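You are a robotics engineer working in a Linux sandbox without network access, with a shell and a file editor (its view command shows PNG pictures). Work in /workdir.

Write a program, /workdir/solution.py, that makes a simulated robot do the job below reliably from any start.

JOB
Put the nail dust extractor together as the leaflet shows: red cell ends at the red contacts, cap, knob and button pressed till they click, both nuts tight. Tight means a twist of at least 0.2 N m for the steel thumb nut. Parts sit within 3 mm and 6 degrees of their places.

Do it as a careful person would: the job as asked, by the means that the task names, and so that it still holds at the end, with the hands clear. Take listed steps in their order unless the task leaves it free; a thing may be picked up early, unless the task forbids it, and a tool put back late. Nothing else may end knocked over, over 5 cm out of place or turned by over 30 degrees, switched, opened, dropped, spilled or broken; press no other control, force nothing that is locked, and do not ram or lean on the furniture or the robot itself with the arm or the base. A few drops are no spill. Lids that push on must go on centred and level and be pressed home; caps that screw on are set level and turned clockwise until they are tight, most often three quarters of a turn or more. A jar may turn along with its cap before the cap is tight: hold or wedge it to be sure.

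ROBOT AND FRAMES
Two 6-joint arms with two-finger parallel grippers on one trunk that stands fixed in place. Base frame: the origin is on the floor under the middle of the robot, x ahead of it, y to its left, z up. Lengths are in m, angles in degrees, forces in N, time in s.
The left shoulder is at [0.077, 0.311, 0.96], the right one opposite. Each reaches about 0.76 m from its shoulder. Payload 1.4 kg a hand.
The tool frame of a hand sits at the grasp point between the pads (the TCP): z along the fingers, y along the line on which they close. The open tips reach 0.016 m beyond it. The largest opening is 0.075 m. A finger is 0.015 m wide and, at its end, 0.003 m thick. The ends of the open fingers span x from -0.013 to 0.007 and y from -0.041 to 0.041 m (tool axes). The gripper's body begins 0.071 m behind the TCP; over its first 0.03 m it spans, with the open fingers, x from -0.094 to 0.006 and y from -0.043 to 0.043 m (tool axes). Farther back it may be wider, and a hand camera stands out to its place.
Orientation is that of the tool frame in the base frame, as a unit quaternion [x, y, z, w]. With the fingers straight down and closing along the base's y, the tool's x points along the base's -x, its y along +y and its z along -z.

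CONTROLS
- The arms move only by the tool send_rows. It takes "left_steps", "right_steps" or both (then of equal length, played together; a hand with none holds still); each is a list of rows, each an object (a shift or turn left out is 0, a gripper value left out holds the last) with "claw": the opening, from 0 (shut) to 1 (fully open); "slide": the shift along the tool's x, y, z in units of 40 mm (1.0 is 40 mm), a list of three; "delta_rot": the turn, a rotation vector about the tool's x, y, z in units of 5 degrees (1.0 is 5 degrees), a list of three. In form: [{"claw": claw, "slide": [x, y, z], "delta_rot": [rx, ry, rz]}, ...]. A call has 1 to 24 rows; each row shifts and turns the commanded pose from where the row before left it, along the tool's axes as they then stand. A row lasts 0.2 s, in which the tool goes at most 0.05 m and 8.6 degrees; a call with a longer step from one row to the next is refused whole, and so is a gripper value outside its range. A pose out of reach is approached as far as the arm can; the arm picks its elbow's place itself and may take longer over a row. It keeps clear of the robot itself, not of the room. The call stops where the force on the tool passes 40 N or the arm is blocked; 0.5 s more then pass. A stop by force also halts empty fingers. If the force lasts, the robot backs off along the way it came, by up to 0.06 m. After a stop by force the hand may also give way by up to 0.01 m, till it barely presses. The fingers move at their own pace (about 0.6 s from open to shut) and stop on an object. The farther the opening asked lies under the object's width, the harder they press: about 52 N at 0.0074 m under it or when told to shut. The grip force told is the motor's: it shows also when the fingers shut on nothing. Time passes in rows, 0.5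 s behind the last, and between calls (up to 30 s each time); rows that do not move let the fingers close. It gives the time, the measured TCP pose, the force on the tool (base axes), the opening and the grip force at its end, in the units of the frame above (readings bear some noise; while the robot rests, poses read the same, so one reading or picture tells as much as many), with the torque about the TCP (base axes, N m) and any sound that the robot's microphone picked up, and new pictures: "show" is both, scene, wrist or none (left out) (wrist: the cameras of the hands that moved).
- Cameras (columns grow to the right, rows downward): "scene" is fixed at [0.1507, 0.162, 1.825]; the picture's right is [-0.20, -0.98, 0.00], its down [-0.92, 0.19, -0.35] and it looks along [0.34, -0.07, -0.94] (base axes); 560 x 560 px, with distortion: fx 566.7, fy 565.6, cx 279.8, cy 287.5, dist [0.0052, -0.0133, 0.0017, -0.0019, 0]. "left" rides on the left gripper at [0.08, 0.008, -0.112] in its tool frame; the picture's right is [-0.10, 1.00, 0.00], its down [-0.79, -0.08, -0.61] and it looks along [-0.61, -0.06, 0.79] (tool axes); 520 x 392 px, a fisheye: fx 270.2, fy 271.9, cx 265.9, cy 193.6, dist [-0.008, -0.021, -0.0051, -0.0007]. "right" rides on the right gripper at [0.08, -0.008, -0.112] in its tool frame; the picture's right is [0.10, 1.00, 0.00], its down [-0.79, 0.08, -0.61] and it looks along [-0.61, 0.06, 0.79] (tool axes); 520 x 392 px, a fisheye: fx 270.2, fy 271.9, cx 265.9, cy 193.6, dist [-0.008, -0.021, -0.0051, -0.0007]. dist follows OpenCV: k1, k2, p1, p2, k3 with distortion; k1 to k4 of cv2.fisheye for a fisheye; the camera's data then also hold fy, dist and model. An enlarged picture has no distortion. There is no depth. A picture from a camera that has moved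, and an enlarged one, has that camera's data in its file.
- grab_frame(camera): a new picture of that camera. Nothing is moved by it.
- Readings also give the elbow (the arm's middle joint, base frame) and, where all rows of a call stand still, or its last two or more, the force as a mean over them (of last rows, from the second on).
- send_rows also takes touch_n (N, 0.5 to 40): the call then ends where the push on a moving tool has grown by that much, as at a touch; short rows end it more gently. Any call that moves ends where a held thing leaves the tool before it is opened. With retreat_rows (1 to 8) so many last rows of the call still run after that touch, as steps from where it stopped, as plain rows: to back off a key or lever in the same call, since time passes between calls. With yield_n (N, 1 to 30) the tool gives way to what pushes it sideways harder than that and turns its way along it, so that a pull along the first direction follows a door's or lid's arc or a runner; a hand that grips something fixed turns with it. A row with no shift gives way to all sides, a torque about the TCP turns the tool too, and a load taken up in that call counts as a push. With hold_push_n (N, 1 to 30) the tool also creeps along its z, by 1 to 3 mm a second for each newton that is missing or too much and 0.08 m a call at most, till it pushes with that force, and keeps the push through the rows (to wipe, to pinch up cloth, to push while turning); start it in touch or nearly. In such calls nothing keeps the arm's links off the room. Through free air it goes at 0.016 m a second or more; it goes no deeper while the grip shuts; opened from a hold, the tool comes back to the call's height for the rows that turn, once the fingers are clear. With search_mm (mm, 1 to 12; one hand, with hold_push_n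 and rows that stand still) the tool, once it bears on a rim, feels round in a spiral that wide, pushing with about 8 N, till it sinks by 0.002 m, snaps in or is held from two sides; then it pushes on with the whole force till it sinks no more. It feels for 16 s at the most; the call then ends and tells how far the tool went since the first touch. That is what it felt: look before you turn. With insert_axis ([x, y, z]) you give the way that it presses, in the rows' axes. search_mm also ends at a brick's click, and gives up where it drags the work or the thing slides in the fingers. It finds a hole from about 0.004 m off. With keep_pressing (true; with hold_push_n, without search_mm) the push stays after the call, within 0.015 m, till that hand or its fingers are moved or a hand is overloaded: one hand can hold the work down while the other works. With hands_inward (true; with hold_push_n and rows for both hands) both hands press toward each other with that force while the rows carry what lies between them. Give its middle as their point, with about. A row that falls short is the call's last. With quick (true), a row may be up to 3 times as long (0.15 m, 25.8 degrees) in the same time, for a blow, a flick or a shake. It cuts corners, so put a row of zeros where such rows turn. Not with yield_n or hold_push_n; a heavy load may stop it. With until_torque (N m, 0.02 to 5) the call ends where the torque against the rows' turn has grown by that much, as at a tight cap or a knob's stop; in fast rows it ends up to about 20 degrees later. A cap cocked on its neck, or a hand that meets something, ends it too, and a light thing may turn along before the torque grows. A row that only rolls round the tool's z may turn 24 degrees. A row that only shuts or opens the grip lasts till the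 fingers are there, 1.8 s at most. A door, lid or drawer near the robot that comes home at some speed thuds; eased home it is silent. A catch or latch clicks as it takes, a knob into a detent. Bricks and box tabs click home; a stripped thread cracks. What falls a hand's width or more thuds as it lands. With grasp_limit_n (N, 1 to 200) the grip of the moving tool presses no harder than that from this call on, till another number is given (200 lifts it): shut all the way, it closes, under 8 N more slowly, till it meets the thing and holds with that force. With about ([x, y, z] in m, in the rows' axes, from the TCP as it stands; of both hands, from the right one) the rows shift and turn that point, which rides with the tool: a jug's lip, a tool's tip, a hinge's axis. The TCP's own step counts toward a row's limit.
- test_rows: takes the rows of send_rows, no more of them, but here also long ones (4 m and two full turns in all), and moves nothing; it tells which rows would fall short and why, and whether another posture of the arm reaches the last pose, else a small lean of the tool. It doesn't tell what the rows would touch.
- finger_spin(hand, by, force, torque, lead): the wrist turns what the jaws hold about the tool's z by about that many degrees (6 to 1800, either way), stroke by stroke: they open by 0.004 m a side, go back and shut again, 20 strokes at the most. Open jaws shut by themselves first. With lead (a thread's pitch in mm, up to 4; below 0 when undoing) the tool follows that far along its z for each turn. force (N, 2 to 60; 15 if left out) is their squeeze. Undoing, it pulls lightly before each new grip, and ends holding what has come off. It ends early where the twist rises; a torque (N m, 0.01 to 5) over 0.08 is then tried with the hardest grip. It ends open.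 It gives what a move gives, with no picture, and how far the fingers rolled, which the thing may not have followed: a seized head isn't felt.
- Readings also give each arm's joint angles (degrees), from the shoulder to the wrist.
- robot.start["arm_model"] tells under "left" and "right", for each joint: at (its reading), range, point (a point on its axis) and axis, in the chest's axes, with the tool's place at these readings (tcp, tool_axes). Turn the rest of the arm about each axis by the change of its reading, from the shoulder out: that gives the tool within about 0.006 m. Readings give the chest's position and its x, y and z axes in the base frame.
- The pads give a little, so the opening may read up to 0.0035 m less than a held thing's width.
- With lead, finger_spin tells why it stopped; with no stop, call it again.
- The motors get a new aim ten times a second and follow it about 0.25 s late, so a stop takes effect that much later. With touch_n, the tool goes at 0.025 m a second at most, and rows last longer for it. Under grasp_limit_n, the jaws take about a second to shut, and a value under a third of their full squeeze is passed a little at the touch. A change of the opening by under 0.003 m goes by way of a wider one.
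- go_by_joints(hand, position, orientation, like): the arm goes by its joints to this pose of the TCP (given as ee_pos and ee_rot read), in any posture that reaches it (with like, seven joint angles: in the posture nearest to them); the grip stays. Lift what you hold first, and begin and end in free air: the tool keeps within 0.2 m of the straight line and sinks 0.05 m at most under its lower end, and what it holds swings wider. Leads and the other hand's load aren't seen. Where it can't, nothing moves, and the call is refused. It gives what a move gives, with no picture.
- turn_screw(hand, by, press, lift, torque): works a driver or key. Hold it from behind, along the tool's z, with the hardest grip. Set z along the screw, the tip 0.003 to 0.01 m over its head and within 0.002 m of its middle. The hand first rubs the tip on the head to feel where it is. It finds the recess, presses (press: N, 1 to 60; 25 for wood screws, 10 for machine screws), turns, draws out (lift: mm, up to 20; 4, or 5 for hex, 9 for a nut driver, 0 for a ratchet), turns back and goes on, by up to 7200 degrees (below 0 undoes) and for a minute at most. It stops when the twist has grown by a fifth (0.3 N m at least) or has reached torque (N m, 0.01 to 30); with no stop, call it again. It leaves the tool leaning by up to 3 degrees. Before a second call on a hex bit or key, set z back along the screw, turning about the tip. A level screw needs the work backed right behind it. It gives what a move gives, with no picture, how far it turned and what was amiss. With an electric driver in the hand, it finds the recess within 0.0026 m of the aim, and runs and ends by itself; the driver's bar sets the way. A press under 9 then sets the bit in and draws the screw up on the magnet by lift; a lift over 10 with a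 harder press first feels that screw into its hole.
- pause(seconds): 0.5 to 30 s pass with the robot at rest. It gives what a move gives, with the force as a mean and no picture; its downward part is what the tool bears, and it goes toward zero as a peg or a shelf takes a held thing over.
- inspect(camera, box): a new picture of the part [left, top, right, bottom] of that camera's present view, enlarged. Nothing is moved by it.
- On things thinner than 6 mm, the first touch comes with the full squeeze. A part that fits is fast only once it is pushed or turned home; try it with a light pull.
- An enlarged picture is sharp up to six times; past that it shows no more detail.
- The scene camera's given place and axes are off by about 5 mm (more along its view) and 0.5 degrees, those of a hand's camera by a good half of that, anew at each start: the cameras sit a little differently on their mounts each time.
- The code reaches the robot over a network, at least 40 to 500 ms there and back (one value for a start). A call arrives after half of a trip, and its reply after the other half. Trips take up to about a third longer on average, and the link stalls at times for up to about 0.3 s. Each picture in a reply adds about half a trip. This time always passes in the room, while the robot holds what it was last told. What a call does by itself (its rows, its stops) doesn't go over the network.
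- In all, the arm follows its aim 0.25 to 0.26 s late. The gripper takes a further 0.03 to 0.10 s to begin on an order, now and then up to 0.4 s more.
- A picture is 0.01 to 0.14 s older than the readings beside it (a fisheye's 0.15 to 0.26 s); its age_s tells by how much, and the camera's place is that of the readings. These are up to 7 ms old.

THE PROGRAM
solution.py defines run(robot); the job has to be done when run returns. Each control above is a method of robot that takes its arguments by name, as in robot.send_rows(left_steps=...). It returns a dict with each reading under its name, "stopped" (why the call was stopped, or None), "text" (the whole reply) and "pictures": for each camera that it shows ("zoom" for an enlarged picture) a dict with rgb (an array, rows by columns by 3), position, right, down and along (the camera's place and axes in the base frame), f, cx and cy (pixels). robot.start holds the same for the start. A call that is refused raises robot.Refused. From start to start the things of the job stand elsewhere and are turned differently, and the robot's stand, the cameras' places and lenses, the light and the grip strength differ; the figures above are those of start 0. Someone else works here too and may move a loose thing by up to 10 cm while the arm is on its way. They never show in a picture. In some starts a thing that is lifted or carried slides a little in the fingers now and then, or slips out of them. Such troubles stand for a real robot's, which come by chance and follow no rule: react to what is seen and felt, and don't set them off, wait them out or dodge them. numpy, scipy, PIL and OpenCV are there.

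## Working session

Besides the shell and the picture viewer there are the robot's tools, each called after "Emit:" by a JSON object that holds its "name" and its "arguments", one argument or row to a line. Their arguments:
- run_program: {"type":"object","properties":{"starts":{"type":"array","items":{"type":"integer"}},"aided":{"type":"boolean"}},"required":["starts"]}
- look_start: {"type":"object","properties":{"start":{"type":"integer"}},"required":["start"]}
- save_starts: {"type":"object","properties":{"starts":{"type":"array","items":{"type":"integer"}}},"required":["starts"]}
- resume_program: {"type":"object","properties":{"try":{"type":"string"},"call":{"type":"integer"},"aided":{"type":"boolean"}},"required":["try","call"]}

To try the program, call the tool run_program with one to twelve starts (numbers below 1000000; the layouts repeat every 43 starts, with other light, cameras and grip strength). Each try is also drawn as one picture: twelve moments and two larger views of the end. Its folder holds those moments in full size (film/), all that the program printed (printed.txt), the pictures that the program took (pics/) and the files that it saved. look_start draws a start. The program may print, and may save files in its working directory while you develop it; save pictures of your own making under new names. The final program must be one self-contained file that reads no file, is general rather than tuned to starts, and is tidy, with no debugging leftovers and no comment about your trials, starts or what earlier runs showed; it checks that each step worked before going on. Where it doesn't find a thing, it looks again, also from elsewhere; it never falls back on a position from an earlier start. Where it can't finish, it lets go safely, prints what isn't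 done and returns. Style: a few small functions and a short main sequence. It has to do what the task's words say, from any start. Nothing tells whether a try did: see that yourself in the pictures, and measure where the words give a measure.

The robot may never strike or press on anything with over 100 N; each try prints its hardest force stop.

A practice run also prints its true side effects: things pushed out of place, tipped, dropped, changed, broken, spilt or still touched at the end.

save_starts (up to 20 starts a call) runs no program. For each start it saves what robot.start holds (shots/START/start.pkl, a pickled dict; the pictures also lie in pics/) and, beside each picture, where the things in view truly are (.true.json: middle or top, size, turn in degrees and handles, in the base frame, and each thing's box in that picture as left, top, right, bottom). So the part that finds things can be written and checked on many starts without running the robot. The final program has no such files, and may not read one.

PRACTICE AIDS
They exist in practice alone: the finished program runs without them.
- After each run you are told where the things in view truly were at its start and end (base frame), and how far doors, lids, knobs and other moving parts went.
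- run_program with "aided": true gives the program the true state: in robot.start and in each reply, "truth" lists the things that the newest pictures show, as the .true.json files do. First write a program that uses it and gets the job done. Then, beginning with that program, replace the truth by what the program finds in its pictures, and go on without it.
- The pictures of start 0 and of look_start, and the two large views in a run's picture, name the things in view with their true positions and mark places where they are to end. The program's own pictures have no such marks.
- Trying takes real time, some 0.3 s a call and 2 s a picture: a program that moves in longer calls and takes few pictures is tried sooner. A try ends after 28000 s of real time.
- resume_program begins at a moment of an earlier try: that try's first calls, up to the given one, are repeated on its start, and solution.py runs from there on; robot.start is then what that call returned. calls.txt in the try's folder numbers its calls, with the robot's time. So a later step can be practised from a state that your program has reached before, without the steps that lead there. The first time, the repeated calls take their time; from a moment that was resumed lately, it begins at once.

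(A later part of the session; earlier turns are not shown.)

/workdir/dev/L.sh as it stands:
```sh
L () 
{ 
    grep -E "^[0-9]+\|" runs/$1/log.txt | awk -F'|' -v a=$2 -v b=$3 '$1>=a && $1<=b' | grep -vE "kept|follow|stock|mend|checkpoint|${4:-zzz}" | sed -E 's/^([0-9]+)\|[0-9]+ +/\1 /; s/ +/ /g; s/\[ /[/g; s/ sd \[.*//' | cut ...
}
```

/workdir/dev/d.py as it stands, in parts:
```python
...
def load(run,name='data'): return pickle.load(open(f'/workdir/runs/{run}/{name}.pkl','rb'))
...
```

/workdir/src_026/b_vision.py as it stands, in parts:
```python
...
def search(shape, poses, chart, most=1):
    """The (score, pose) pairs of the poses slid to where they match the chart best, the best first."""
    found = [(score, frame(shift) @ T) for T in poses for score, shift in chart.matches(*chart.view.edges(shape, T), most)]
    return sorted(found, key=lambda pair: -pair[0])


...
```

```bash
cd /workdir; for s in 91 119 107 117 102 123 125 110 111 115 108 118; do echo "== $s"; grep -E "TROUBLE|GIVEN|STOP|lost|plan .* (shove|rest|nudge)|kept.*missed|thud|crack|fell|slip" runs/026_start$s/log.txt | cut -c1-125; done
```

```text
== 91
265|88 plan cell right rest cost 4.97 tilt 5.00 49 73 73 [  7.  26. 128.  11.   9.  25.] [ 25.  41. 100.  38.  -4. -55.]
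421|99 plan wrist rest right seat cost 0.60 tilt 10.00 56 75 72 [-12.  21. 129.  23.  13.  53.] [41. 61. 52. 63.  8. 49.]
567|123 plan filter left nudge cost 1.63 tilt 24.79 0 0 0 [-21.  53.  60.  50.   0.  23.] [-23.  55.  57.  51.   1.  24.]
625|132 plan filter right nudge cost 1.54 tilt 39.80 0 0 0 [30. 62. 53. 27. -1. 60.] [31. 58. 61. 23. -2. 60.]
649|136 plan grille right rest cost 6.48 tilt 20.00 5.60 29.60 29.60 [14. 65. 52. 45. -2. -6.] [  9.  36. 104.  38.  21.  80.
834|156 plan housing left shove cost 12.05 tilt 20.00 0 0 0 [-14.  64.  55.  44.  -1.  76.] [-18.  68.  47.  48.   1.  80.]
863|160 plan washer left rest cost 9.36 tilt 75.00 19 35 43 [-17.  68.  59.   9.  -2.   9.] [-31.  28. 144. -35.   5.  -5.]
997|173   kept views/281_missed
1017|174   kept views/288_missed
1036|176   kept views/297_missed
== 119
334|93   kept views/111_missed
403|100 plan wrist rest right seat cost 0.89 tilt 10.00 56 75 72 [-13.  50.  79.  49.  10.  65.] [41. 64. 46. 67.  6. 51.]
536|131 plan filter left shove cost 10.29 tilt 44.96 0 0 0 [15. 54. 85. -7.  0. 42.] [18. 65. 62.  5. -2. 40.]
545|145 plan filter left shove cost 10.48 tilt 32.18 0 0 0 [  1.  65.  58.  21.   4. -35.] [  6.  63.  62.  19.   1. -39.]
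592|157 TROUBLE the hand does not get to its place
633|166 plan filter left nudge cost 7.40 tilt 20.10 0 0 0 [-42.  50.  66.  38.   3. -22.] [-41.  53.  59.  41.   2. -23.]
755|183 plan housing left shove cost 11.88 tilt 20.00 0 0 0 [-15.  53.  75.  24.  -0.  72.] [-20.  56.  69.  27.   1.  76.]
1007|203   kept views/285_missed
1032|205   kept views/294_missed
1061|207   kept views/303_missed
1077|208   kept views/310_missed
1106|210   kept views/319_missed
1134|212   kept views/328_missed
1162|214   kept views/337_missed
1188|216 GIVEN UP wall clock 2116.80
== 107
54|58 plan motor left rest cost 7.38 tilt 15.00 38 62 62 [-36.  19. 139.  27.  -5.  45.] [ -6.  39. 109.  49.  -2.   6.]
328|112 plan button left rest cost 21.41 tilt 105.00 17 27 41 [-48.  40. 111.  45. -13.  39.] [-32.  40. 108.  47.   6. -27.]
354|119 plan button left rest cost 7.44 tilt 60.00 17 41 41 [-17.  15. 148.  -4. -21. -39.] [-17.  55.  87.  69.  -9.  15.]
421|143 plan nut left rest cost 8.43 tilt 10.00 25.50 35.50 49.50 [-61.  51.  87.  44. -15.  60.] [-13.  36. 113.  42.  -1.  
424|159 plan nut left rest cost 8.03 tilt 10.00 25.50 49.50 49.50 [-63.  55.  78.  53. -10.  63.] [-13.  36. 113.  42.  -1.  
449|161 plan wrist rest right seat cost 0.24 tilt 5.00 56 75 72 [-27.  29. 118.  29.   7.  34.] [ 52.  31. 105.  40.   3.  37
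477|164   kept views/140_missed
540|174   kept views/162_missed
774|214 plan washer right rest cost 5.36 tilt 20.00 19 43 43 [ 26.  33. 129.  39.  11. -25.] [17. 57. 77. 67.  1. -3.]
778|230 plan washer right rest cost 9.08 tilt 20.00 19 43 43 [ 30.  23. 139.  28.   8. -30.] [17. 57. 77. 67.  1. -3.]
781|233 plan washer right shove cost 10.86 tilt 10.00 0 0 0 [ 31.  22. 137.  32.  -1. -32.] [ 43.  23. 135.  32.   1. -43.]
== 117
366|90 plan nut right rest cost 7.19 tilt 10.00 25.50 49.50 49.50 [ 50.  34. 118.  33.  12. -51.] [-4. 45. 96. 50.  2.  3.]
381|91 TEXT heard: thud
382|91 right STOP stopped in row 2 (right hand): the held thing left the tool; the commanded pose is now the measured one
382|91 TROUBLE the right arm was stopped: stopped in row 2 (right hand): the held thing left the tool; the commanded pose is 
386|94 plan wrist rest right seat cost 2.45 tilt 5.00 56 75 72 [-56.  25. 129.  37.   1. -30.] [55. 43. 87. 55. -1. 35.]
693|183 plan housing right shove cost 20.78 tilt 20.00 0 0 0 [ 58.  21. 131.   9.   0.  30.] [ 52.  24. 125.  11.   2.  36.]
726|204 plan washer right rest cost 12.70 tilt 15.00 19 43 43 [ 56.  41. 107.  36.  16. -57.] [ -2.  43. 102.  51.   2.  -0.]
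766|206 TROUBLE the hand does not get to its place
789|207 TROUBLE the hand does not get to its place
934|219 TROUBLE the hand does not get to its place
== 102
217|69 plan cell right rest cost 6.72 tilt 15.00 14 38 38 [ -4.  27. 133.  35.   7. -23.] [ 60.  68.  52.  63. -14.  91.]
390|82 plan wrist rest right seat cost 0.37 tilt 5.00 56 75 72 [-25.  26. 123.  36.   1.  11.] [48. 46. 81. 60. -2. 43.]
== 123
353|75 plan wrist rest right seat cost 2.14 tilt 25.00 56 75 72 [  5.  29. 118.  21. -21. -66.] [35. 65. 45. 56. 21. 49.]
433|86   kept views/142_missed
459|90 plan filter right rest cost 6.14 tilt 25.00 54 75 75 [-17.  68.  48.  51.  25.  52.] [ 27.  34. 111.  22. -20. -57.]
535|107 plan filter left shove cost 10.64 tilt 29.69 0 0 0 [15. 61. 69. 22. -2. 75.] [11. 71. 48. 32.  0. 78.]
612|129 plan grille right rest cost 8.42 tilt 30.00 5.60 29.60 29.60 [ 16.  68.  48.  39. -15. -31.] [  8.  38. 104.  20.  24
673|139 left STOP stopped in row 9 (left hand): the arm was blocked; the commanded pose is now the measured one
675|139   kept views/202_missed
705|141 left STOP stopped in row 9 (left hand): the arm was blocked; the commanded pose is now the measured one
707|141   kept views/211_missed
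930|161   kept views/274_missed
958|163   kept views/283_missed
978|164   kept views/292_missed
== 125
123|58 TROUBLE the fan has slipped out of the fingers
124|58 left STOP stopped in row 1 (left hand): the held thing left the tool; the commanded pose is now the measured one
386|75 plan wrist rest right seat cost 0.48 tilt 0.00 56 75 72 [-21.  41.  96.  38.   3.  54.] [43. 50. 74. 55.  2. 47.]
== 110
179|81 left STOP stopped in row 11 (left hand): the arm was blocked; the commanded pose is now the measured one
366|98 plan wrist rest right seat cost 1.18 tilt 10.00 56 75 72 [-10.  33. 109.  32.  14.  79.] [42. 64. 45. 64.  8. 51.]
457|109   kept views/148_missed
479|111   kept views/155_missed
563|123 plan filter left nudge cost 0.24 tilt 24.53 0 0 0 [-20.  53.  60.  48.  -2.  22.] [-21.  55.  57.  50.  -2.  24.]
657|137   kept views/209_missed
869|155   kept views/275_missed
897|157   kept views/284_missed
919|159   kept views/293_missed
== 111
231|72 plan cell right rest cost 7.21 tilt 15.00 14 21 38 [ 6. 44. 93. 31. 10. 39.] [ 30.  34. 112.  20.  -7. -32.]
391|82 plan wrist rest right seat cost 0.36 tilt 5.00 56 75 72 [-18.  45.  88.  39.  -0. -48.] [43. 62. 50. 64.  4. 44.]
397|83 plan wrist rest right seat cost 0.37 tilt 5.00 56 75 72 [-17.  47.  84.  43.  -3. -49.] [43. 62. 50. 64.  4. 44.]
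562|105 TROUBLE the hand does not get to its place
618|115 plan filter left nudge cost 2.75 tilt 24.56 0 0 0 [-22.  46.  72.  38.  -0.  24.] [-24.  48.  70.  39.   0.  25.]
634|126 plan filter right rest cost 7.78 tilt 25.00 54 75 75 [ -15.   76.   39.   60.   24. -106.] [ 11.  57.  77.  69.   5. 
716|139 plan filter right nudge cost 0.53 tilt 24.78 0 0 0 [ 25.  54.  59.  47.   2. -28.] [ 27.  56.  55.  48.   1. -30.]
== 115
311|80 plan button right shove cost 4.16 tilt 20.00 0 0 0 [69. 58. 68. 37. -1. 19.] [63. 56. 71. 35.  1. 25.]
359|86 TROUBLE the hand does not get to its place
401|90 plan wrist rest right seat cost 0.31 tilt 10.00 56 75 72 [  4.  19. 133.  18.  -1.  -3.] [48. 63. 47. 65.  7. 43.]
669|151 TROUBLE the hand does not get to its place
== 108
387|74 plan wrist rest right seat cost 0.75 tilt 10.00 56 75 72 [ -6.  16. 137.  27.  15.  70.] [48. 59. 55. 60.  9. 41.]
== 118
64|83 plan motor left rest cost 6.64 tilt 30.00 38 62 62 [-42.  32. 125.  42.   3.  11.] [ 2. 52. 92. 64.  2. -1.]
415|113 plan wrist rest right seat cost 0.26 tilt 5.00 56 75 72 [ -1.  21. 130.  29.   1.  -2.] [61. 54. 66. 64. -2. 24.]
693|158 plan washer left rest cost 6.06 tilt 20.00 19 43 43 [ 18.  29. 134.  36.  -4.  12.] [-61.  67.  55.  61.  20. -73.]
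697|162 plan washer left rest cost 6.86 tilt 30.00 19 43 43 [ 12.  27. 135.  35.  -2.   2.] [-5. 64. 69. 74. -8. 18.]
771|167   kept views/241_missed
833|174 left STOP stopped in row 9 (left hand): the held thing left the tool; the commanded pose is now the measured one
833|174 TROUBLE the left arm was stopped: stopped in row 9 (left hand): the held thing left the tool; the commanded pose is n
912|201 plan nut right rest cost 10.41 tilt 10.00 25.50 35.50 49.50 [ 48.  32. 125.  21.  19. -67.] [ 42.  36. 113.  41.  -0.
917|220 plan housing left shove cost 16.09 tilt 0.00 0 0 0 [-58.  50.  80.  49.   1.  -2.] [-55.  43.  93.  43.   1.  -5.]
944|241 plan nut right rest cost 9.38 tilt 10.00 25.50 41.50 49.50 [ 54.  37. 111.  37.   8. -59.] [11. 45. 95. 50. -0. -1.]
```

```bash
cd /workdir; . dev/L.sh; W=135 L 026_start119 975 1188 "follow\|kept\|sink\|housing left\|mend" | head -120
```

```text
975 sink 1.08 [-0.03 1.09 -0.1 0.16 -0. -0.01]
976 settled [-0.08 -0.79 0.12 -0.43 -0.05 -0.29]
977 closed 22.90 25.50
979 study_hold nut 0.71 [-1.2 0.78 -0.57 0.75 2.08 0.69] shown 0.81
982 study_hold nut 0.71 [-0.18 -0.54 0.45 0.31 0.01 0.01] shown 0.78
983 housing right 0.38 [3.41 4.37 1.15 0.27 -0.11 -0.23]
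983 housing right 0.53 [4.48 5.51 1.36 0.33 0.14 1.15]
986 seat 0.51 [-3.96 -4. -2.12 -0.1 -0.01 -0.32]
986 guide 0.56 [-0.05 0.14 0.01 -0. -0. -0. ]
989 seat 0.60 [-4.09 -3.77 -2.05 0.09 0.01 -0.37]
989 guide 0.58 [-0.12 0.71 0.02 -0.01 -0. 0.07]
997 seat 0.59 [-3.72 -3.54 -2.11 0.1 -0.07 -0.43]
997 guide 0.58 [0.26 0.73 0.02 -0.01 -0. 0.19]
1001 sink 1.05 [0.03 0.28 0.33 -0.07 -0.03 0.02]
1002 at [0.61 -0.22 15.42 -0.59 -0.13 0.01]
1003 push 6 [-1.17 -1.36 -1.76 -0.38 0.2 -0.11] [-5.0, -2.1, 5.3]
1004 at [1.5 -0.38 15.37 -0.67 -0.12 -0.09]
1005 push 12 [-3.61 -2.62 -2.76 -0.65 0.4 -0.07] [-5.3, -2.3, 12.6]
1006 at [0.77 0.2 16.08 -0.58 -0.38 0.01]
1007 at [0.77 0.2 16.08 -0.58 -0.38 0.01]
1009 study_hold nut 0.71 [-0.23 -0.79 0.52 -0.06 0.2 -0. ] shown 0.78
1010 housing right 0.56 [-0.96 -2.07 -0.61 0.05 0.02 -0.32]
1013 seat 0.59 [-2.02 -2.13 -0.77 0.18 -0.03 -0.18]
1013 guide 0.60 [0.15 0.69 0.02 -0.01 -0. 0.15]
1018 seat 0.60 [-2.3 -1.24 -1.01 0.19 0.01 -0.14]
1018 guide 0.66 [0.02 0.44 0.01 -0. -0. 0.07]
1025 seat 0.59 [-2.91 -1.64 -0.82 0.21 0.07 -0.14]
1025 guide 0.60 [-0.08 0.53 0.02 -0. -0. 0.06]
1026 sink 0.79 [0.04 0.52 -0.62 0.36 0.02 0.04]
1027 at [0.79 0.81 15.14 -0.41 0.14 0.03]
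1028 push 6 [-0.8 -1.47 -1.2 -0.39 0.15 -0.09] [-5.6, -1.7, 5.8]
1029 at [0.82 0.78 15.22 -0.44 0.18 0.03]
1030 push 12 [-2.78 -2.78 -2.56 -0.58 0.29 -0.14] [1.3, -0.3, 14.1]
1031 at [0.38 -0.64 14.89 -0.45 0.11 -0.07]
1032 at [0.38 -0.64 14.89 -0.45 0.11 -0.07]
1034 study_hold nut 0.68 [-0.06 -0.3 0.26 0.09 -0.02 -0. ] shown 0.78
1035 housing right 0.56 [-1.27 -2.09 -0.73 -0. 0.09 -0.2 ]
1038 seat 0.57 [-1.85 -0.6 -0.6 0.25 -0.02 -0.03]
1038 guide 0.55 [0.26 0.8 0.02 -0.01 -0. 0.2 ]
1042 seat 0.59 [-1.57 -0.22 -0.87 0.22 0.01 -0.04]
1042 guide 0.57 [0.27 0.84 0.03 -0.01 -0. 0.21]
1049 seat 0.61 [-0.91 0.1 -0.53 0.17 0.02 -0. ]
1049 guide 0.55 [0.23 0.78 0.02 -0.01 -0. 0.19]
1055 sink 1.32 [0.02 0.52 0.4 -0.13 0.02 -0.02]
1056 at [0.22 1.15 15.14 -0.21 0.44 0.03]
1057 push 6 [-1.68 -2.01 -1.53 -0.42 0.22 -0.1 ] [-6.7, -2.8, 5.3]
1058 at [0.44 0.21 14.96 -0.27 0.49 -0.09]
1059 push 12 [-3.53 -2.75 -2.76 -0.67 0.45 -0.11] [-7.5, -1.9, 11.5]
1060 at [-0.06 -0.04 14.77 -0.33 0.49 -0.09]
1061 at [-0.06 -0.04 14.77 -0.33 0.49 -0.09]
1063 study_hold nut 0.71 [-0.25 -0.92 0.58 -0.09 0.09 0. ] shown 0.78
1064 housing right 0.57 [-1.65 -1.32 -0.77 0.04 0.14 -0.04]
1067 seat 0.59 [-1.79 0.04 -0.89 0.13 -0.01 0.12]
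1067 guide 0.57 [0.05 0.99 0.03 -0.01 -0. 0.17]
1070 seat 0.60 [-1.66 -0.56 -0.8 0.17 -0.07 -0.08]
1070 guide 0.60 [0.27 0.92 0.03 -0.01 -0. 0.22]
1071 sink 1.29 [0.01 0.78 -0.2 0.23 0.01 -0.01]
1072 at [-0.16 -0.67 15.34 0.32 0.31 -0. ]
1073 push 6 [-1.05 -1.53 -1.47 -0.38 0.19 -0.13] [1.1, 1.1, 7.2]
1074 at [0.31 -0.67 15.43 0.33 0.32 -0.02]
1075 push 12 [-2.91 -2.02 -2.7 -0.73 0.45 -0.06] [-7.5, -2.4, 10.7]
1076 at [0.37 0.04 15.39 0.27 0.33 0.04]
1077 at [0.37 0.04 15.39 0.27 0.33 0.04]
1079 study_hold nut 0.68 [-0.01 -0.09 0.14 0.18 -0.05 -0. ] shown 0.78
1080 housing right 0.57 [-1.33 -0.1 -0.31 0.07 0.08 0.03]
1083 seat 0.58 [-1.29 -0.48 -0.84 0.13 0.05 0.04]
1083 guide 0.57 [0.11 0.88 0.03 -0.01 -0. 0.17]
1091 seat 0.60 [-0.73 -0.49 -0.93 0.12 0. -0.05]
1091 guide 0.58 [0.37 0.88 0.03 -0.01 -0. 0.24]
1096 seat 0.58 [-1.05 -1.24 -0.94 0.14 0.1 -0.03]
1096 guide 0.57 [-0.01 0.86 0.03 -0.01 -0. 0.13]
1100 sink 1.14 [0.01 0.87 -0.58 0.37 -0.01 0.02]
1101 at [0.84 2.72 14.79 -0.05 -0.09 -0.02]
1102 push 6 [-1.58 -1.15 -1.35 -0.49 0.12 -0.03] [0.1, 0.5, 7.5]
1103 at [0.95 2.39 14.94 -0.14 -0.15 -0.04]
1104 push 12 [-2.35 -2.47 -2.58 -0.65 0.54 -0.13] [-10.9, -3.2, 10.8]
1105 at [1.29 2.39 14.82 -0.19 -0.09 -0.04]
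1106 at [1.29 2.39 14.82 -0.19 -0.09 -0.04]
1108 study_hold nut 0.69 [-0.26 -0.98 0.6 -0.13 0.08 -0. ] shown 0.78
1109 housing right 0.58 [-1.86 -0.41 -0.33 0.04 0.13 0.04]
1112 seat 0.60 [-0.7 -1.14 -0.75 0.11 0.04 0.04]
1112 guide 0.58 [-0.06 0.73 0.02 -0.01 -0. 0.09]
1119 seat 0.57 [-0.23 -0.46 -0.9 0.1 -0.05 -0.06]
1119 guide 0.55 [0.31 0.76 0.02 -0.01 -0. 0.21]
1127 seat 0.60 [0.12 -0.34 -0.69 0.18 0.02 -0.03]
1127 guide 0.55 [0.04 0.84 0.03 -0.01 -0. 0.14]
1128 sink 1.32 [0.03 0.62 0.26 -0.12 -0.01 0.01]
1129 at [-0.57 0.86 14.98 -0.38 -0.05 0. ]
1130 push 6 [-1.85 -1.63 -1.31 -0.4 0.21 -0.11] [-2.9, -1.4, 6.2]
1131 at [-1.17 0.31 14.78 -0.43 -0.06 -0.01]
1132 push 12 [-2.49 -2.35 -2.54 -0.68 0.48 -0.15] [-8.0, -2.7, 11.3]
1133 at [-0.17 0.18 14.96 -0.43 -0.01 -0.1 ]
1134 at [-0.17 0.18 14.96 -0.43 -0.01 -0.1 ]
1136 study_hold nut 0.70 [-0.13 -0.56 0.39 -0.03 -0.01 -0. ] shown 0.78
1137 housing right 0.57 [0.42 0.12 0.38 0.11 -0.06 -0.03]
1140 seat 0.59 [-2.08 -0.54 -1.31 0.09 -0.06 -0.08]
1140 guide 0.62 [0.42 0.76 0.02 -0.01 -0. 0.23]
1146 seat 0.60 [-2.21 -1.15 -1.55 0.17 0.15 -0.04]
1146 guide 0.60 [0.18 0.98 0.03 -0.01 -0. 0.2 ]
1149 seat 0.60 [-2.18 -0.86 -1.66 0.07 0.11 -0. ]
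1149 guide 0.61 [0.5 0.89 0.03 -0.01 -0. 0.28]
1156 sink 1.47 [0.04 1.09 -0.51 0.36 -0.02 0.03]
1157 at [1.17 -0.16 15.28 0.37 0.44 -0.02]
1158 push 6 [-1.62 -1.48 -1.7 -0.4 0.19 -0.06] [0.4, -0.3, 7.8]
1159 at [1.37 -0.48 15.03 0.35 0.46 -0.04]
1160 push 12 [-3.07 -2.16 -2.6 -0.68 0.49 -0.08] [-8.5, -3.0, 12.0]
1161 at [0.73 0.3 15.28 0.33 0.48 0.02]
1162 at [0.73 0.3 15.28 0.33 0.48 0.02]
1164 study_hold nut 0.69 [-0.13 -0.53 0.38 0.02 -0.04 -0. ] shown 0.78
1165 housing right 0.59 [-0.82 0.38 -0.04 0.1 0.09 -0.02]
1168 seat 0.59 [-1.52 -0.43 -1.08 0.08 0.07 0.04]
1168 guide 0.71 [-0.03 0.27 0.01 -0. -0. 0.03]
1171 seat 0.62 [-1.07 -0.96 -1.16 0.09 0.03 0.09]
1171 guide 0.63 [-0.05 0.19 0. -0. -0. 0.01]
1177 seat 0.60 [-1.12 -1.6 -1.26 0.11 0.14 0.05]
1177 guide 0.58 [-0.18 0.37 0.01 -0. -0. 0. ]
1178 sink 0.93 [0.07 0.55 -0.1 0.11 -0.11 -0.01]
1179 at [-0.83 -2.01 13.42 -0.01 0.18 0. ]
1180 push 6 [-0.45 -1.49 -7.19 -0.59 0.25 -0.03] [3.5, 1.9, 7.7]
1181 at [-0.28 -1.75 7.35 -0.32 0.36 0.05]
```

```bash
cd /workdir; . dev/L.sh; W=150 L 026_start117 366 386 "follow\|kept\|sink" | head -40; W=150 L 026_start117 693 726 "follow\|kept\|sink\|mend" | head -50
```

```text
366 check_seat button 0.66 [-0.36 0.49 0.17 0.01 0. -0. ] shown 0.93
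366 check_seat button 0.70 [-0.55 -1.09 1.95 -0.15 0.75 0. ] shown 0.93
366 rise 2.40 0.66 0.70
366 ===== wrist rest
366 plan nut right rest cost 7.19 tilt 10.00 25.50 49.50 49.50 [50. 34. 118. 33. 12. -51.] [-4. 45. 96. 50. 2. 3.]
367 TEXT head pan, tilt: [-6.1, 61.9]
368 TEXT head pan, tilt: [-6.1, 61.9]
369 TEXT head pan, tilt: [-6.1, 61.9]
370 mat adjusted [-2. -0.06]
370 relocated nut 0.70 [2.07 4.75 0.49 -0.44 -0.7 -0.04] z 744.01 tilt 2.96
371 TEXT head pan, tilt: [-6.1, 61.9]
372 check_place nut 0.00 [0. 0. 0. 0. 0. 0.] shown 0.00
373 TEXT head pan, tilt: [-6.1, 61.9]
374 TEXT head pan, tilt: [-6.1, 61.9]
375 check_place nut 0.00 [0. 0. 0. 0. 0. 0.] shown 0.00
376 TEXT head pan, tilt: [-6.1, 61.9]
376 sink 1.62 [0.02 1.93 -0.02 0.1 -0.1 -0.04]
377 TEXT head pan, tilt: [-6.1, 61.9]
377 settled [-0.75 -1.6 -1.21 -0.52 0. -0.14]
378 TEXT head pan, tilt: [-6.1, 61.9]
378 closed 23.40 25.50
379 TEXT head pan, tilt: [-6.1, 61.9]
381 TEXT head pan, tilt: [-6.1, 61.9]
381 TEXT heard: thud
382 right STOP stopped in row 2 (right hand): the held thing left the tool; the commanded pose is now the measured one
382 TEXT head pan, tilt: [-6.1, 61.9]
382 TROUBLE the right arm was stopped: stopped in row 2 (right hand): the held thing left the tool; the commanded pose is now the measured one
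383 TEXT head pan, tilt: [-6.1, 61.9]
384 TEXT head pan, tilt: [-6.1, 61.9]
385 TEXT head pan, tilt: [-6.1, 61.9]
386 TEXT head pan, tilt: [-6.1, 61.9]
386 plan wrist rest right seat cost 2.45 tilt 5.00 56 75 72 [-56. 25. 129. 37. 1. -30.] [55. 43. 87. 55. -1. 35.]
693 check_seat washer 0.71 [-0.35 0.05 0.08 -0.01 -0. -0. ] shown 0.57
693 check_seat washer 0.76 [-0.04 0.63 2.34 -0.42 -0.01 0. ] shown 0.59
693 rise 2.51 0.71 0.76
693 ===== washer
693 plan housing right shove cost 20.78 tilt 20.00 0 0 0 [58. 21. 131. 9. 0. 30.] [52. 24. 125. 11. 2. 36.]
694 TEXT head pan, tilt: [-6.1, 61.9]
695 TEXT head pan, tilt: [-6.1, 61.9]
696 TEXT head pan, tilt: [-6.1, 61.9]
697 TEXT head pan, tilt: [-6.1, 61.9]
698 housing right 0.60 [0.71 -1.37 -0.28 -0.12 -0.08 -0.1 ]
699 TEXT head pan, tilt: [-6.1, 61.9]
700 housing right 0.56 [0.07 -0.32 0.06 0.21 -0.02 -0.17]
701 TEXT head pan, tilt: [-6.1, 61.9]
702 TEXT head pan, tilt: [-6.1, 61.9]
703 TEXT head pan, tilt: [-6.1, 61.9]
703 sink 1.65 [0.11 1.75 0.03 -0.02 -0.04 0.09]
704 TEXT head pan, tilt: [-6.1, 61.9]
705 TEXT head pan, tilt: [-6.1, 61.9]
705 sink -1.40 [0.01 -1.25 -0.01 0. -0.03 -0.09]
706 TEXT head pan, tilt: [-6.1, 61.9]
707 TEXT head pan, tilt: [-6.1, 61.9]
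708 TEXT head pan, tilt: [-6.1, 61.9]
708 sink 1.04 [0.07 0.95 0.02 0.03 -0.04 0.07]
709 TEXT head pan, tilt: [-6.1, 61.9]
709 settled [-0.51 0.24 0.94 -0.42 -0.39 0.22]
710 TEXT head pan, tilt: [-6.1, 61.9]
710 drive 6.69 [0. 0. 0. 0. 0. 0.] [-35.7 1.02 1.58] [-4.7, -5.5, 2.1]
711 TEXT head pan, tilt: [-6.1, 61.9]
711 drive 7.74 [0.04 -0.06 0.27 -0.3 -0.2 -0.03] [-34.47 1.07 -0.28] [-6.0, -4.6, 3.0]
712 TEXT head pan, tilt: [-6.1, 61.9]
712 drive 8.90 [-0.25 -0.21 -0.01 -1.5 -1.49 0.34] [-33.36 0.98 -0.24] [-7.6, -4.7, 3.3]
713 TEXT head pan, tilt: [-6.1, 61.9]
713 drive 9.49 [-0.54 -0.37 -0.29 -2.71 -2.78 0.72] [-32.78 0.74 -0.15] [-11.0, -5.2, 3.9]
714 TEXT head pan, tilt: [-6.1, 61.9]
714 drive 10.07 [-0.83 -0.52 -0.58 -3.92 -4.07 1.09] [-32.21 0.76 -0.01] [-12.9, -6.2, 4.6]
715 TEXT head pan, tilt: [-6.1, 61.9]
715 drive 10.54 [-1.11 -0.68 -0.86 -5.13 -5.36 1.46] [-31.77 1.02 -0.14] [-14.8, -5.5, 4.4]
716 TEXT head pan, tilt: [-6.1, 61.9]
716 drive 11.02 [-1.4 -0.84 -1.15 -6.34 -6.64 1.83] [-31.29 1. 0.04] [-14.7, -5.4, 3.8]
717 TEXT head pan, tilt: [-6.1, 61.9]
717 drive 33.18 [-1.69 -0.99 -1.43 -7.55 -7.93 2.2 ] [-9.97 -0.63 4.89] [-10.1, -4.6, 1.9]
718 TEXT head pan, tilt: [-6.1, 61.9]
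718 drive 35.27 [-2.43 -0.21 -2.42 -6.42 -6.27 2.98] [-6.59 -1.2 0.95] [-17.3, -4.6, 4.5]
719 TEXT head pan, tilt: [-6.1, 61.9]
719 drive 35.65 [-2.72 -0.38 -2.73 -7.77 -7.49 3.35] [-6.25 -0.92 0.87] [-12.6, -2.3, 8.2]
720 TEXT head pan, tilt: [-6.1, 61.9]
720 drive 36.03 [-3. -0.55 -3.04 -9.13 -8.72 3.72] [-5.89 -0.86 0.87] [-13.9, -1.9, 7.4]
721 TEXT head pan, tilt: [-6.1, 61.9]
721 drive 70.87 [-3.29 -0.72 -3.35 -10.48 -9.94 4.1 ] [27.09 -0.18 7.05] [-10.3, -2.9, 2.0]
722 TEXT head pan, tilt: [-6.1, 61.9]
```

```bash
cd /workdir/dev; export OPENBLAS_NUM_THREADS=1; cat > t14.py <<'E'
import glob,re,pickle,numpy as np,sys
from collections import defaultdict
R=defaultdict(list)
for f in sorted(glob.glob('/workdir/runs/02[3-6]_start*/log.txt')):
    d=f[:-7]; kind=None; ats=[]; pk=None; tries=[]
    def flush(ok):
        global ats
        if ats and pk:
            k=pickle.load(open(d+pk+'.pkl','rb')); eye=k['pose'][:3,3]; P=k['items'][1][1][:3,3]; ray=P-eye; s=ray[:2]/np.linalg.norm(ray[:2]); c=np.array([-s[1],s[0]])
            g=lambda a:(a[:2]@s,a[:2]@c,a[2])
            R[kind].append((d.split('/')[-2],ok,g(ats[0]),g(ats[-1]),np.linalg.norm(ray[:2])/-ray[2],P[0],len(tries)))
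            tries.append(1)
        ats=[]
    for l in open(f):
        m=re.match(r'\d+\|\d+ plan (.*?) (left|right) seat',l)
        if m: kind=m[1]; ats=[]; tries=[]
        m=re.search(r'kept (views/\d+_seat)$',l)
        if m: pk=m[1]; ats=[]
        m=re.match(r'\d+\|\d+ +at \[([^\]]*)\]',l)
        if m: ats.append(np.array(m[1].split(),float))
        if '_missed' in l: flush(False); pk=None
        if ' check_seat ' in l: flush(True); pk=None
for k,v in R.items():
    ok=[r for r in v if r[1]]; no=[r for r in v if not r[1]]
    A=np.array([r[3] for r in ok]); print(k,len(ok),len(no),'final mean',A.mean(0).round(2),'sd',A.std(0).round(2),'corr along~z %.2f'%np.corrcoef(A[:,0],A[:,2])[0,1],'miss z',np.round([r[2][2] for r in no],1)[:14])
for r in R[sys.argv[1]]:
    if not r[1] or r[6]: print(r[0],int(r[1]),r[6],np.round(r[2],1),np.round(r[3],1),'tan %.2f x %.2f'%r[4:6])
A=np.array([(*r[3],r[4],r[5]) for r in R[sys.argv[1]] if r[1]]); 
for lo,hi in ((0,.45),(.45,.52),(.52,.58),(.58,1)):
    m=(A[:,4]>lo)&(A[:,4]<=hi); print(lo,hi,m.sum(),A[m].mean(0).round(2),A[m].std(0).round(2))
E
timeout 200 python t14.py nut
```

```text
motor 35 0 final mean [-0.26 -0.09  0.98] sd [0.45 0.73 0.29] corr along~z -0.06 miss z []
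fan 35 2 final mean [-0.35 -0.54 -0.8 ] sd [0.59 0.7  0.37] corr along~z -0.09 miss z [27.5 26.1]
cap 35 0 final mean [-0.52 -0.25  0.75] sd [0.33 0.67 0.66] corr along~z 0.21 miss z []
cell 70 0 final mean [-0.2   0.33  0.41] sd [0.89 0.49 0.7 ] corr along~z -0.46 miss z []
knob 35 1 final mean [-0.09 -0.27 -0.18] sd [0.35 0.6  0.28] corr along~z -0.08 miss z [9.]
button 33 2 final mean [ 0.07 -0.14  0.02] sd [0.29 0.51 0.45] corr along~z 0.05 miss z [8.5 8.8]
wrist rest 33 3 final mean [ 0.53  0.48 -0.13] sd [0.72 0.51 0.45] corr along~z -0.05 miss z [ 4.4 13.8 13.2]
frame 33 16 final mean [-1.03 -0.02  0.11] sd [0.88 0.79 1.09] corr along~z 0.03 miss z [46.5 45.9 46.1 45.4 46.  45.8 45.6 45.8 45.4 43.8 46.9 46.6 45.5 42.4]
filter 66 0 final mean [ 0.08 -0.12  9.19] sd [0.6  0.73 1.68] corr along~z 0.36 miss z []
grille 33 14 final mean [-0.4  -0.05 -0.39] sd [1.02 1.13 1.67] corr along~z 0.33 miss z [34.2 33.6 33.4 34.3 32.2 37.6 28.3 32.8 34.4 33.6 33.4 33.1 31.7 31.9]
washer 60 15 final mean [-0.33 -0.09  0.7 ] sd [0.84 0.83 1.24] corr along~z 0.01 miss z [19.9 21.5 17.2 21.6 21.1 21.2 20.8 21.4 21.4 21.7 20.8 21.3 23.9 23.5]
nut 51 26 final mean [-0.58  0.15  6.33] sd [0.84 0.66 0.72] corr along~z -0.45 miss z [13.5 13.3 14.5 14.6 14.  14.4 14.5 14.4 14.4 14.3 14.1 14.8 14.5 15.4]
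024_start23 0 0 [-1.2  1.5 13.5] [-1.1  1.7 13.2] tan 0.92 x 0.51
024_start23 0 1 [-1.   1.5 13.3] [-1.   1.8 13.5] tan 0.89 x 0.51
024_start23 1 2 [ 0.5  0.  12.8] [0.3 0.1 6.2] tan 0.88 x 0.51
025_start34 0 0 [-0.   0.4 14.5] [-0.6 -0.4 14.5] tan 1.31 x 0.56
025_start34 0 1 [-0.   0.7 14.6] [ 0.5  1.3 14.6] tan 1.31 x 0.56
025_start34 0 2 [ 1.4 -0.8 14. ] [ 1.2 -1.5 14.2] tan 1.31 x 0.56
025_start34 1 3 [-1.6  1.6 10.5] [-1.2  1.6  6.8] tan 1.31 x 0.55
025_start36 0 0 [ 1.   0.3 14.4] [ 0.6 -0.5 14.2] tan 1.83 x 0.51
025_start36 0 1 [ 0.5  0.8 14.5] [-0.1  0.1 14. ] tan 1.85 x 0.51
025_start36 0 2 [ 1.6  0.7 14.4] [ 1.2  0.3 14.1] tan 1.82 x 0.51
025_start36 1 3 [-1.8  1.3  9.3] [-2.4  0.5  7. ] tan 1.89 x 0.51
025_start37 0 0 [ 0.1 -0.8 14.4] [ 0.2 -1.2 13.7] tan 2.85 x 0.61
025_start40 0 0 [ 0.6 -0.3 14.3] [-0.4 -1.  14.8] tan 1.92 x 0.56
025_start40 1 1 [-0.4  1.  14. ] [-2.2  1.2  6.4] tan 1.79 x 0.55
026_start110 0 0 [-0.  -1.1 14.1] [ 0.2 -0.2 13.9] tan 1.77 x 0.57
026_start110 0 1 [-0.5 -0.4 14.8] [-0.7 -0.8 14.2] tan 1.78 x 0.57
026_start110 0 2 [ 0.8 -0.7 14.5] [ 0.8 -0.9 14.1] tan 1.80 x 0.57
026_start110 1 3 [-1.2  0.4 10.2] [-1.6  0.5  6.8] tan 1.81 x 0.57
026_start119 0 0 [-0.1 -0.6 15.4] [ 0.4 -0.7 16.1] tan 1.50 x 0.56
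026_start119 0 1 [ 1.  -0.6 15.1] [-0.5 -0.5 14.9] tan 1.51 x 0.55
026_start119 0 2 [ 1.2  0.1 15.1] [-0.1  0.  14.8] tan 1.53 x 0.56
026_start119 0 3 [-0.7 -0.  15.3] [ 0.1 -0.3 15.4] tan 1.57 x 0.56
026_start119 0 4 [ 2.8 -0.1 14.8] [ 2.6 -0.6 14.8] tan 1.56 x 0.56
026_start119 0 5 [ 0.7  0.8 15. ] [ 0.1  0.2 15. ] tan 1.54 x 0.56
026_start119 0 6 [ 0.1 -1.2 15.3] [ 0.5 -0.6 15.3] tan 1.57 x 0.56
026_start123 0 0 [ 0.6 -0.2 13.9] [ 0.3 -0.7 13.8] tan 1.97 x 0.62
026_start123 0 1 [ 0.1  0.8 14.3] [-0.  -0.3 13.9] tan 1.99 x 0.62
026_start123 0 2 [ 1.6  0.4 14.2] [ 1.5  0.3 14.1] tan 1.97 x 0.62
026_start123 1 3 [-1.6  0.6 11.8] [-1.7 -0.3  6.4] tan 1.97 x 0.61
026_start91 0 0 [ 0.7  0.2 14.3] [ 0.5 -0.3 14.1] tan 2.13 x 0.59
026_start91 0 1 [ 0.5  0.5 14. ] [ 1.2  1.6 14. ] tan 2.13 x 0.59
026_start91 0 2 [ 1.5  0.6 14. ] [ 1.1 -0.3 13.9] tan 2.15 x 0.59
026_start91 1 3 [-1.2  2.  10.7] [-1.3  1.2  6.6] tan 2.13 x 0.59
0 0.45 11 [-0.05  0.2   6.24  0.91  0.43] [0.62 0.55 0.36 0.22 0.02]
0.45 0.52 22 [-0.28  0.11  6.21  1.04  0.49] [0.71 0.64 0.9  0.29 0.02]
0.52 0.58 14 [-1.13  0.23  6.58  1.42  0.55] [0.65 0.73 0.63 0.26 0.02]
0.58 1 4 [-1.72 -0.06  6.39  2.22  0.61] [0.43 0.8  0.23 0.33 0.01]
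```

```bash
cd /workdir/dev; export OPENBLAS_NUM_THREADS=1; cat >> t14.py <<'E'
print()
for k,v in R.items():
    A=np.array([(*r[3],r[4]) for r in v if r[1]]); X=np.c_[np.ones(len(A)),A[:,3]-1]
    co=np.linalg.lstsq(X,A[:,:3],rcond=None)[0]; print(k,'tan %.1f..%.1f'%(A[:,3].min(),A[:,3].max()),'along',co[:,0].round(2),'across',co[:,1].round(2),'z',co[:,2].round(2),'res',(A[:,:3]-X@co).std(0).round(2))
for k in ('frame','grille','washer','wrist rest'):
    print(k)
    for r in R[k]:
        if (not r[1] or r[6]) and r[0][:3]>='024': print('  ',r[0],int(r[1]),r[6],np.round(r[2],1),np.round(r[3],1),'tan %.2f x %.2f'%r[4:6])
E
timeout 200 python t14.py cap | awk '/^$/{f=1} f'
```

```text
motor tan 0.4..2.0 along [-0.23 -0.2 ] across [-0.06 -0.21] z [ 0.98 -0.01] res [0.44 0.72 0.29]
fan tan 0.1..1.9 along [-0.3  -0.47] across [-0.51 -0.26] z [-0.83  0.35] res [0.55 0.69 0.34]
cap tan 0.8..2.3 along [-0.46 -0.26] across [-0.15 -0.44] z [ 0.92 -0.69] res [0.31 0.65 0.59]
cell tan 0.2..2.2 along [-0.41 -1.62] across [ 0.32 -0.04] z [0.45 0.31] res [0.67 0.49 0.69]
knob tan 0.5..1.8 along [-0.11 -0.37] across [-0.27  0.01] z [-0.21 -0.4 ] res [0.34 0.6  0.26]
button tan 0.1..1.1 along [-0.08 -0.52] across [-0.35 -0.71] z [ 0.01 -0.02] res [0.26 0.49 0.45]
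wrist rest tan 0.2..1.3 along [ 0.21 -1.03] across [ 0.2  -0.91] z [-0.09  0.15] res [0.68 0.46 0.44]
frame tan 0.7..3.6 along [-0.95 -0.24] across [ 0.11 -0.4 ] z [-0.01  0.35] res [0.86 0.74 1.07]
filter tan 0.4..11.4 along [0.06 0.03] across [-0.03 -0.12] z [8.94 0.33] res [0.59 0.71 1.6 ]
grille tan 0.7..2.9 along [-0.34 -0.11] across [ 0.15 -0.36] z [-0.22 -0.3 ] res [1.01 1.1  1.66]
washer tan 0.4..4.6 along [-0.23 -0.27] across [-0.05 -0.11] z [0.66 0.1 ] res [0.81 0.83 1.23]
nut tan 0.6..2.8 along [-0.3  -1.34] across [ 0.17 -0.1 ] z [6.32 0.04] res [0.6  0.66 0.72]
frame
   024_start24 0 0 [-0.1 -0.3 46.5] [-0.5 -2.7 28.7] tan 1.68 x 0.58
   024_start24 1 1 [-1.6  0.9 40. ] [-0.4 -0.2  0.3] tan 1.67 x 0.58
   024_start25 0 0 [ 0.3  0.1 45.9] [-1.  -0.3 45. ] tan 2.33 x 0.55
   024_start25 0 1 [ 0.2  0.6 46.1] [-1.2 -0.4 45. ] tan 2.31 x 0.55
   024_start25 0 2 [ 1.4  0.4 45.4] [ 0.5 -0.9 45. ] tan 2.33 x 0.55
   024_start25 0 3 [-0.8  0.3 46. ] [-2.4 -0.6 44.8] tan 2.32 x 0.55
   024_start25 0 4 [ 3.1  0.7 45.8] [ 1.8 -0.8 45.1] tan 2.32 x 0.55
   024_start25 0 5 [ 1.   1.6 45.6] [ 0.2  0.2 45.1] tan 2.32 x 0.55
   024_start25 0 6 [ 0.5 -0.7 45.8] [-1.  -1.9 44.7] tan 2.33 x 0.55
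   024_start25 0 7 [-1.7  1.1 45.4] [-2.4  0.5 45. ] tan 2.32 x 0.55
   024_start25 0 0 [-0.2  1.  43.8] [-2.4 -0.8  6.6] tan 3.40 x 0.55
   024_start25 1 1 [-0.1 -0.2 45.9] [-1.5 -0.9 -0.5] tan 3.55 x 0.55
   025_start33 0 0 [-1.9  1.3 46.9] [-3.7  0.8 45.7] tan 1.45 x 0.56
   025_start33 1 1 [-1.1  0.4 44. ] [-0.4 -0.6  0.3] tan 1.42 x 0.55
   025_start36 0 0 [-2.6  0.6 46.6] [-2.8  0.8 46.2] tan 0.98 x 0.51
   025_start36 1 1 [-0.5  1.2 45.8] [-0.3  2.1  0.9] tan 0.98 x 0.51
   026_start107 0 0 [-1.2  2.4 45.5] [-1.3  2.  45.4] tan 0.77 x 0.41
   026_start107 1 1 [-0.6  0.8 41.4] [-0.  -0.3 -0.2] tan 0.79 x 0.41
   026_start110 0 0 [-0.9  0.2 42.4] [ 0.6  0.1 29. ] tan 1.68 x 0.58
   026_start110 0 1 [-1.  -0.8 38.7] [ 0.1 -2.3 28.9] tan 1.69 x 0.58
   026_start110 1 2 [ 0.   1.7 40.5] [-2.3 -0.9  1.7] tan 1.72 x 0.58
   026_start123 0 0 [-0.5  0.4 42.9] [ 0.3 -2.  29.4] tan 2.29 x 0.62
   026_start123 1 1 [-0.9 -0.4 44.2] [-1.1 -0.7  1.3] tan 2.27 x 0.62
grille
   024_start23 0 0 [-2.5 -0.6 34.2] [-3.  -0.2 32.9] tan 0.99 x 0.51
   024_start23 0 1 [-2.  -1.1 33.6] [-2.9 -0.1 32.4] tan 1.11 x 0.51
   024_start23 0 2 [-1.4 -0.7 33.4] [-2.3 -1.1 32.8] tan 1.05 x 0.51
   024_start23 0 3 [-2.8 -1.5 34.3] [-2.9 -1.  33.4] tan 1.03 x 0.51
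   024_start23 1 4 [ 0.3 -0.8 33.2] [ 0.1  0.6 -0.6] tan 1.11 x 0.52
   025_start36 0 0 [-2.7 -1.5 32.2] [-2.4 -2.1 32.2] tan 1.82 x 0.51
   025_start36 0 1 [ 1.2  0.2 37.6] [-5.4 -3.6 34.1] tan 1.72 x 0.51
   025_start36 0 2 [ 0.9 -1.  28.3] [ 1.  -0.1 19.5] tan 1.71 x 0.51
   025_start36 0 3 [-1.3 -1.2 32.8] [ 0.1 -0.6 36.4] tan 1.69 x 0.51
   025_start36 1 4 [ 0.5 -1.3 29.3] [ 0.4 -1.5  3.4] tan 1.73 x 0.51
   025_start37 0 0 [-0.3  0.4 34.4] [-1.  -1.3 34.2] tan 2.56 x 0.62
   025_start37 1 1 [-0.1  0.4 32.2] [-0.  -0.4 -0.4] tan 2.54 x 0.62
   025_start38 0 0 [-1.4 -1.4 33.6] [-1.5 -1.6 33.3] tan 1.73 x 0.52
   025_start38 0 1 [-1.1 -0.9 33.4] [-1.3 -0.8 33.1] tan 1.72 x 0.52
   025_start38 1 2 [ 1.2 -0.9 32.7] [-0.5  0.1 -0.4] tan 1.73 x 0.52
   026_start110 0 0 [-1.1 -0.4 33.1] [-1.   0.  32.3] tan 2.21 x 0.57
   026_start110 1 1 [ 0.8 -0.4 31.1] [-0.3  1.1 -0.9] tan 2.19 x 0.57
   026_start123 0 0 [-0.   0.3 31.7] [-0.5 -0.4 31.4] tan 2.68 x 0.61
   026_start123 0 1 [-0.8  0.4 31.9] [-0.7 -0.1 31.9] tan 2.55 x 0.61
   026_start123 1 2 [ 0.7 -0.2 31.8] [ 0.4 -1.  -2.3] tan 2.62 x 0.61
washer
   024_start26 0 0 [-0.4 -0.  19.9] [ 0.3 -1.   4.2] tan 0.75 x 0.45
   024_start26 0 1 [-1.3 -0.1 21.5] [-1.5  0.  21.3] tan 0.76 x 0.45
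   024_start26 0 2 [ 0.3 -0.5 17.2] [ 0.5 -0.8  4.2] tan 0.75 x 0.45
   024_start26 0 3 [-2.2 -0.3 21.6] [-2.3 -0.5 21.6] tan 0.75 x 0.45
   024_start26 0 4 [ 3.  -0.6 21.1] [ 3.1 -1.  21.2] tan 0.76 x 0.45
   024_start26 0 5 [-0.6  1.6 21.2] [-0.6  1.4 20.9] tan 0.77 x 0.45
   024_start26 0 6 [ 1.  -1.7 20.8] [ 0.2 -0.8  4.1] tan 0.76 x 0.45
   024_start26 0 7 [-2.3  0.3 21.4] [-2.6  0.8 21.4] tan 0.77 x 0.45
   024_start30 0 0 [-2.9  0.1 21.4] [-2.9  0.1 21.6] tan 0.99 x 0.47
   024_start30 1 1 [-1.8  0.6 18.5] [-0.9  1.4  1.9] tan 1.01 x 0.47
   024_start31 0 0 [ 0.6 -0.8 21.7] [ 1.3 -1.4 21.4] tan 0.61 x 0.42
   024_start31 0 1 [ 0.3  0.  20.8] [ 1.3 -0.5 20.5] tan 0.62 x 0.42
   024_start31 0 2 [ 0.7 -0.2 21.3] [ 1.5 -0.8 21.1] tan 0.66 x 0.42
   024_start31 1 3 [-2.6 -0.1 19.4] [-1.1  0.4 -0.5] tan 0.63 x 0.42
   025_start41 0 0 [ 1.4 -0.1 23.9] [ 1.5 -0.3 23.7] tan 0.40 x 0.42
   025_start41 0 1 [ 1.3 -0.7 23.5] [ 2.  -0.5 23.6] tan 0.40 x 0.42
   025_start41 1 2 [ 1.1  1.6 20.6] [1.7 0.7 2.1] tan 0.38 x 0.42
   026_start118 0 0 [ 1.4  0.  22.4] [ 1.3  0.6 22.2] tan 0.78 x 0.41
   026_start118 1 1 [-0.9 -0.8 18.5] [-0.7 -0.8  0.8] tan 0.75 x 0.41
wrist rest
   025_start35 0 0 [-0.2 -1.1  4.4] [ 1.7 -2.5  4.1] tan 0.25 x 0.57
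   025_start35 0 1 [-0.8  4.4 13.8] [-0.4  4.1 13.7] tan 0.27 x 0.57
   025_start35 1 2 [ 1.7 -0.4  5.1] [ 1.7  0.3 -0.6] tan 0.21 x 0.57
   026_start107 0 0 [ 2.5 -4.  13.2] [-2.1  2.2  4.6] tan 0.69 x 0.29
   026_start107 1 1 [-0.5  0.5  3.9] [0. 0. 0.] tan 0.70 x 0.29
```

```bash
cd /workdir; . dev/L.sh; X="follow\|kept\|TEXT\|sink\|housing [lr]\|seat 0\|guide\|study_hold"; W=140 L 026_start111 535 634 "$X" | head -90
```

```text
538 TRUTH filter frame (0.559, 0.019, 0.814) -89.00 0 
538 TRUTH pleated filter (0.559, 0.054, 0.829) 90.00 1 
539 seat 0.55 [-0.57 -1.29 0.91 0.07 -0.06 0.16]
539 guide 0.57 [-0.03 -0.29 -0. 0. -0. 0.33]
548 TRUTH pleated filter (0.559, 0.053, 0.831) 91.00 1 
549 seat 0.54 [-0.66 -2.36 0.45 -0.06 0.01 0.31]
549 guide 0.56 [-0.02 -0.32 0.01 -0. -0. 0.24]
552 sink 0.90 [-0.07 0.44 0.9 -0.13 0. -0.03]
554 sink -0.71 [0.05 -1.26 -0.25 0.22 0.04 0.02]
559 sink 1.53 [-0.11 0.92 -0.06 -0.08 0.01 -0.03]
561 sink 1.38 [0.07 0.17 0.11 -0.17 -0.1 -0.02]
562 TROUBLE the hand does not get to its place
568 TRUTH pleated filter (0.542, 0.392, 0.776) 124.00 1 
568 study_hold filter 0.70 [-0.33 -0.22 0.33 0.01 -0.06 0.14] shown 0.93
570 sink 1.68 [0.01 1.51 0.08 -0.2 0.01 -0.01]
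572 sink 0.38 [0.01 0.13 0.06 -0.17 0.01 -0.02]
573 put down [-2.68 -0.27 -0.88 -0.03 0.26 -0.22]
576 plan filter left seat cost 1.59 tilt 15.00 54 75 64 [8. 43. 94. 26. 7. 26.] [-30. 53. 57. 53. 8. 30.]
579 TRUTH pleated filter (0.545, 0.392, 0.754) 124.00 0 
579 relocated filter 0.78 [0.08 1. 3.96 0.54 0.09 -0.08] z 748.06 tilt 0.55
581 check_place filter 0.73 [-0.42 -0.31 -1.85 0.59 0.25 0.1 ] shown 1.00
584 check_place filter 0.71 [-0.14 -0.04 -1.15 0.56 0.26 -0.1 ] shown 1.00
585 sink 1.20 [0.05 1.14 0.15 -0.17 -0.02 0.04]
586 settled [1.35 0.67 1.56 -0.01 0.16 0.06]
587 closed 53.00 54
589 TRUTH pleated filter (0.545, 0.392, 0.783) 123.00 0 
589 study_hold filter 0.71 [-0.25 0.21 -0.42 0.92 0.62 0.07] shown 0.98
592 TRUTH pleated filter (0.557, 0.052, 0.849) 90.00 1 
592 study_hold filter 0.73 [-0.94 0.02 0.7 -0.35 0.02 -0.13] shown 0.98
593 housing left 0.54 [-0.08 0.25 0.58 0. 0.03 0.21]
595 TRUTH pleated filter (0.56, 0.053, 0.83) 90.00 1 
596 seat 0.49 [0.06 -0.02 -0.33 -0.19 -0.27 0.47]
596 guide 0.60 [-0.29 -0.19 -0.02 0. 0. -0. ]
601 TRUTH pleated filter (0.56, 0.054, 0.83) 91.00 1 
602 seat 0.54 [-1.01 -0.99 0.07 -0.03 -0.06 0.21]
602 guide 0.59 [-0.02 -0.58 -0.01 0. -0. 0.34]
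604 TRUTH pleated filter (0.56, 0.053, 0.83) 91.00 1 
605 seat 0.55 [-0.9 -0.66 0.21 -0.02 -0.02 0.22]
605 guide 0.59 [-0.02 -0.69 -0.01 0. -0. 0.35]
606 sink 0.86 [0.05 0.55 0.13 -0.09 -0.05 0.05]
608 sink 0.34 [-0.12 0.13 0. -0.02 -0.02 0.01]
611 sink 0.58 [0.09 0.23 0.19 -0.17 -0.01 -0.03]
612 settled [0.37 0.62 1.21 -0. -0.26 -0.1 ]
612 at [0.49 0.54 8.3 -0. -0.26 -0.1 ]
617 TRUTH pleated filter (0.559, 0.055, 0.82) 91.00 9 
617 housing left 0.56 [-0.51 -0.56 0.18 -0.09 0.04 0.18]
618 check_seat filter 0.45 [1.68 -0.34 0.43 -0.01 -0. 0.66] shown 0.77
618 check_seat filter 0.75 [-2.23 1.88 5.86 8.01 0.13 -0.16] shown 0.88
618 rise 10.03 0.45 0.75
618 plan filter left nudge cost 2.75 tilt 24.56 0 0 0 [-22. 46. 72. 38. -0. 24.] [-24. 48. 70. 39. 0. 25.]
621 housing left 0.55 [-0.51 -1.3 0.56 -0.18 0.03 0.06]
625 sink 1.01 [-0.01 1.17 0.17 -0.13 0.01 -0. ]
626 settled [-1.24 0.06 -1.16 -0.14 0.47 0.05]
627 drive 9.69 [0. 0. 0. 0. 0. 0.] [-1.67 6.4 0.28] [-10.5, 5.6, -0.9]
628 drive 12.15 [0.03 0.17 -0.22 0.07 0.02 0.14] [0.12 3.77 -0.06] [-9.9, 6.6, 0.1]
629 drive 13.80 [-0.44 -0.02 -0.45 -1.06 -1.34 0.53] [0.65 2.33 0.99] [6.3, 0.0, 3.7]
633 TRUTH pleated filter (0.56, 0.053, 0.816) 91.00 0 
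633 housing left 0.56 [0.25 -0.33 0.43 -0.06 -0.03 0.12]
634 check_seat filter 0.63 [1.37 -1.8 0.21 -0.03 -0.01 0.78] shown 0.72
634 check_seat filter 0.68 [-2.29 1.22 2.55 0.98 0.75 -0.4 ] shown 0.70
634 rise 4.61 0.63 0.68
634 ===== filter
634 plan filter right rest cost 7.78 tilt 25.00 54 75 75 [-15. 76. 39. 60. 24. -106.] [11. 57. 77. 69. 5. -13.]
```

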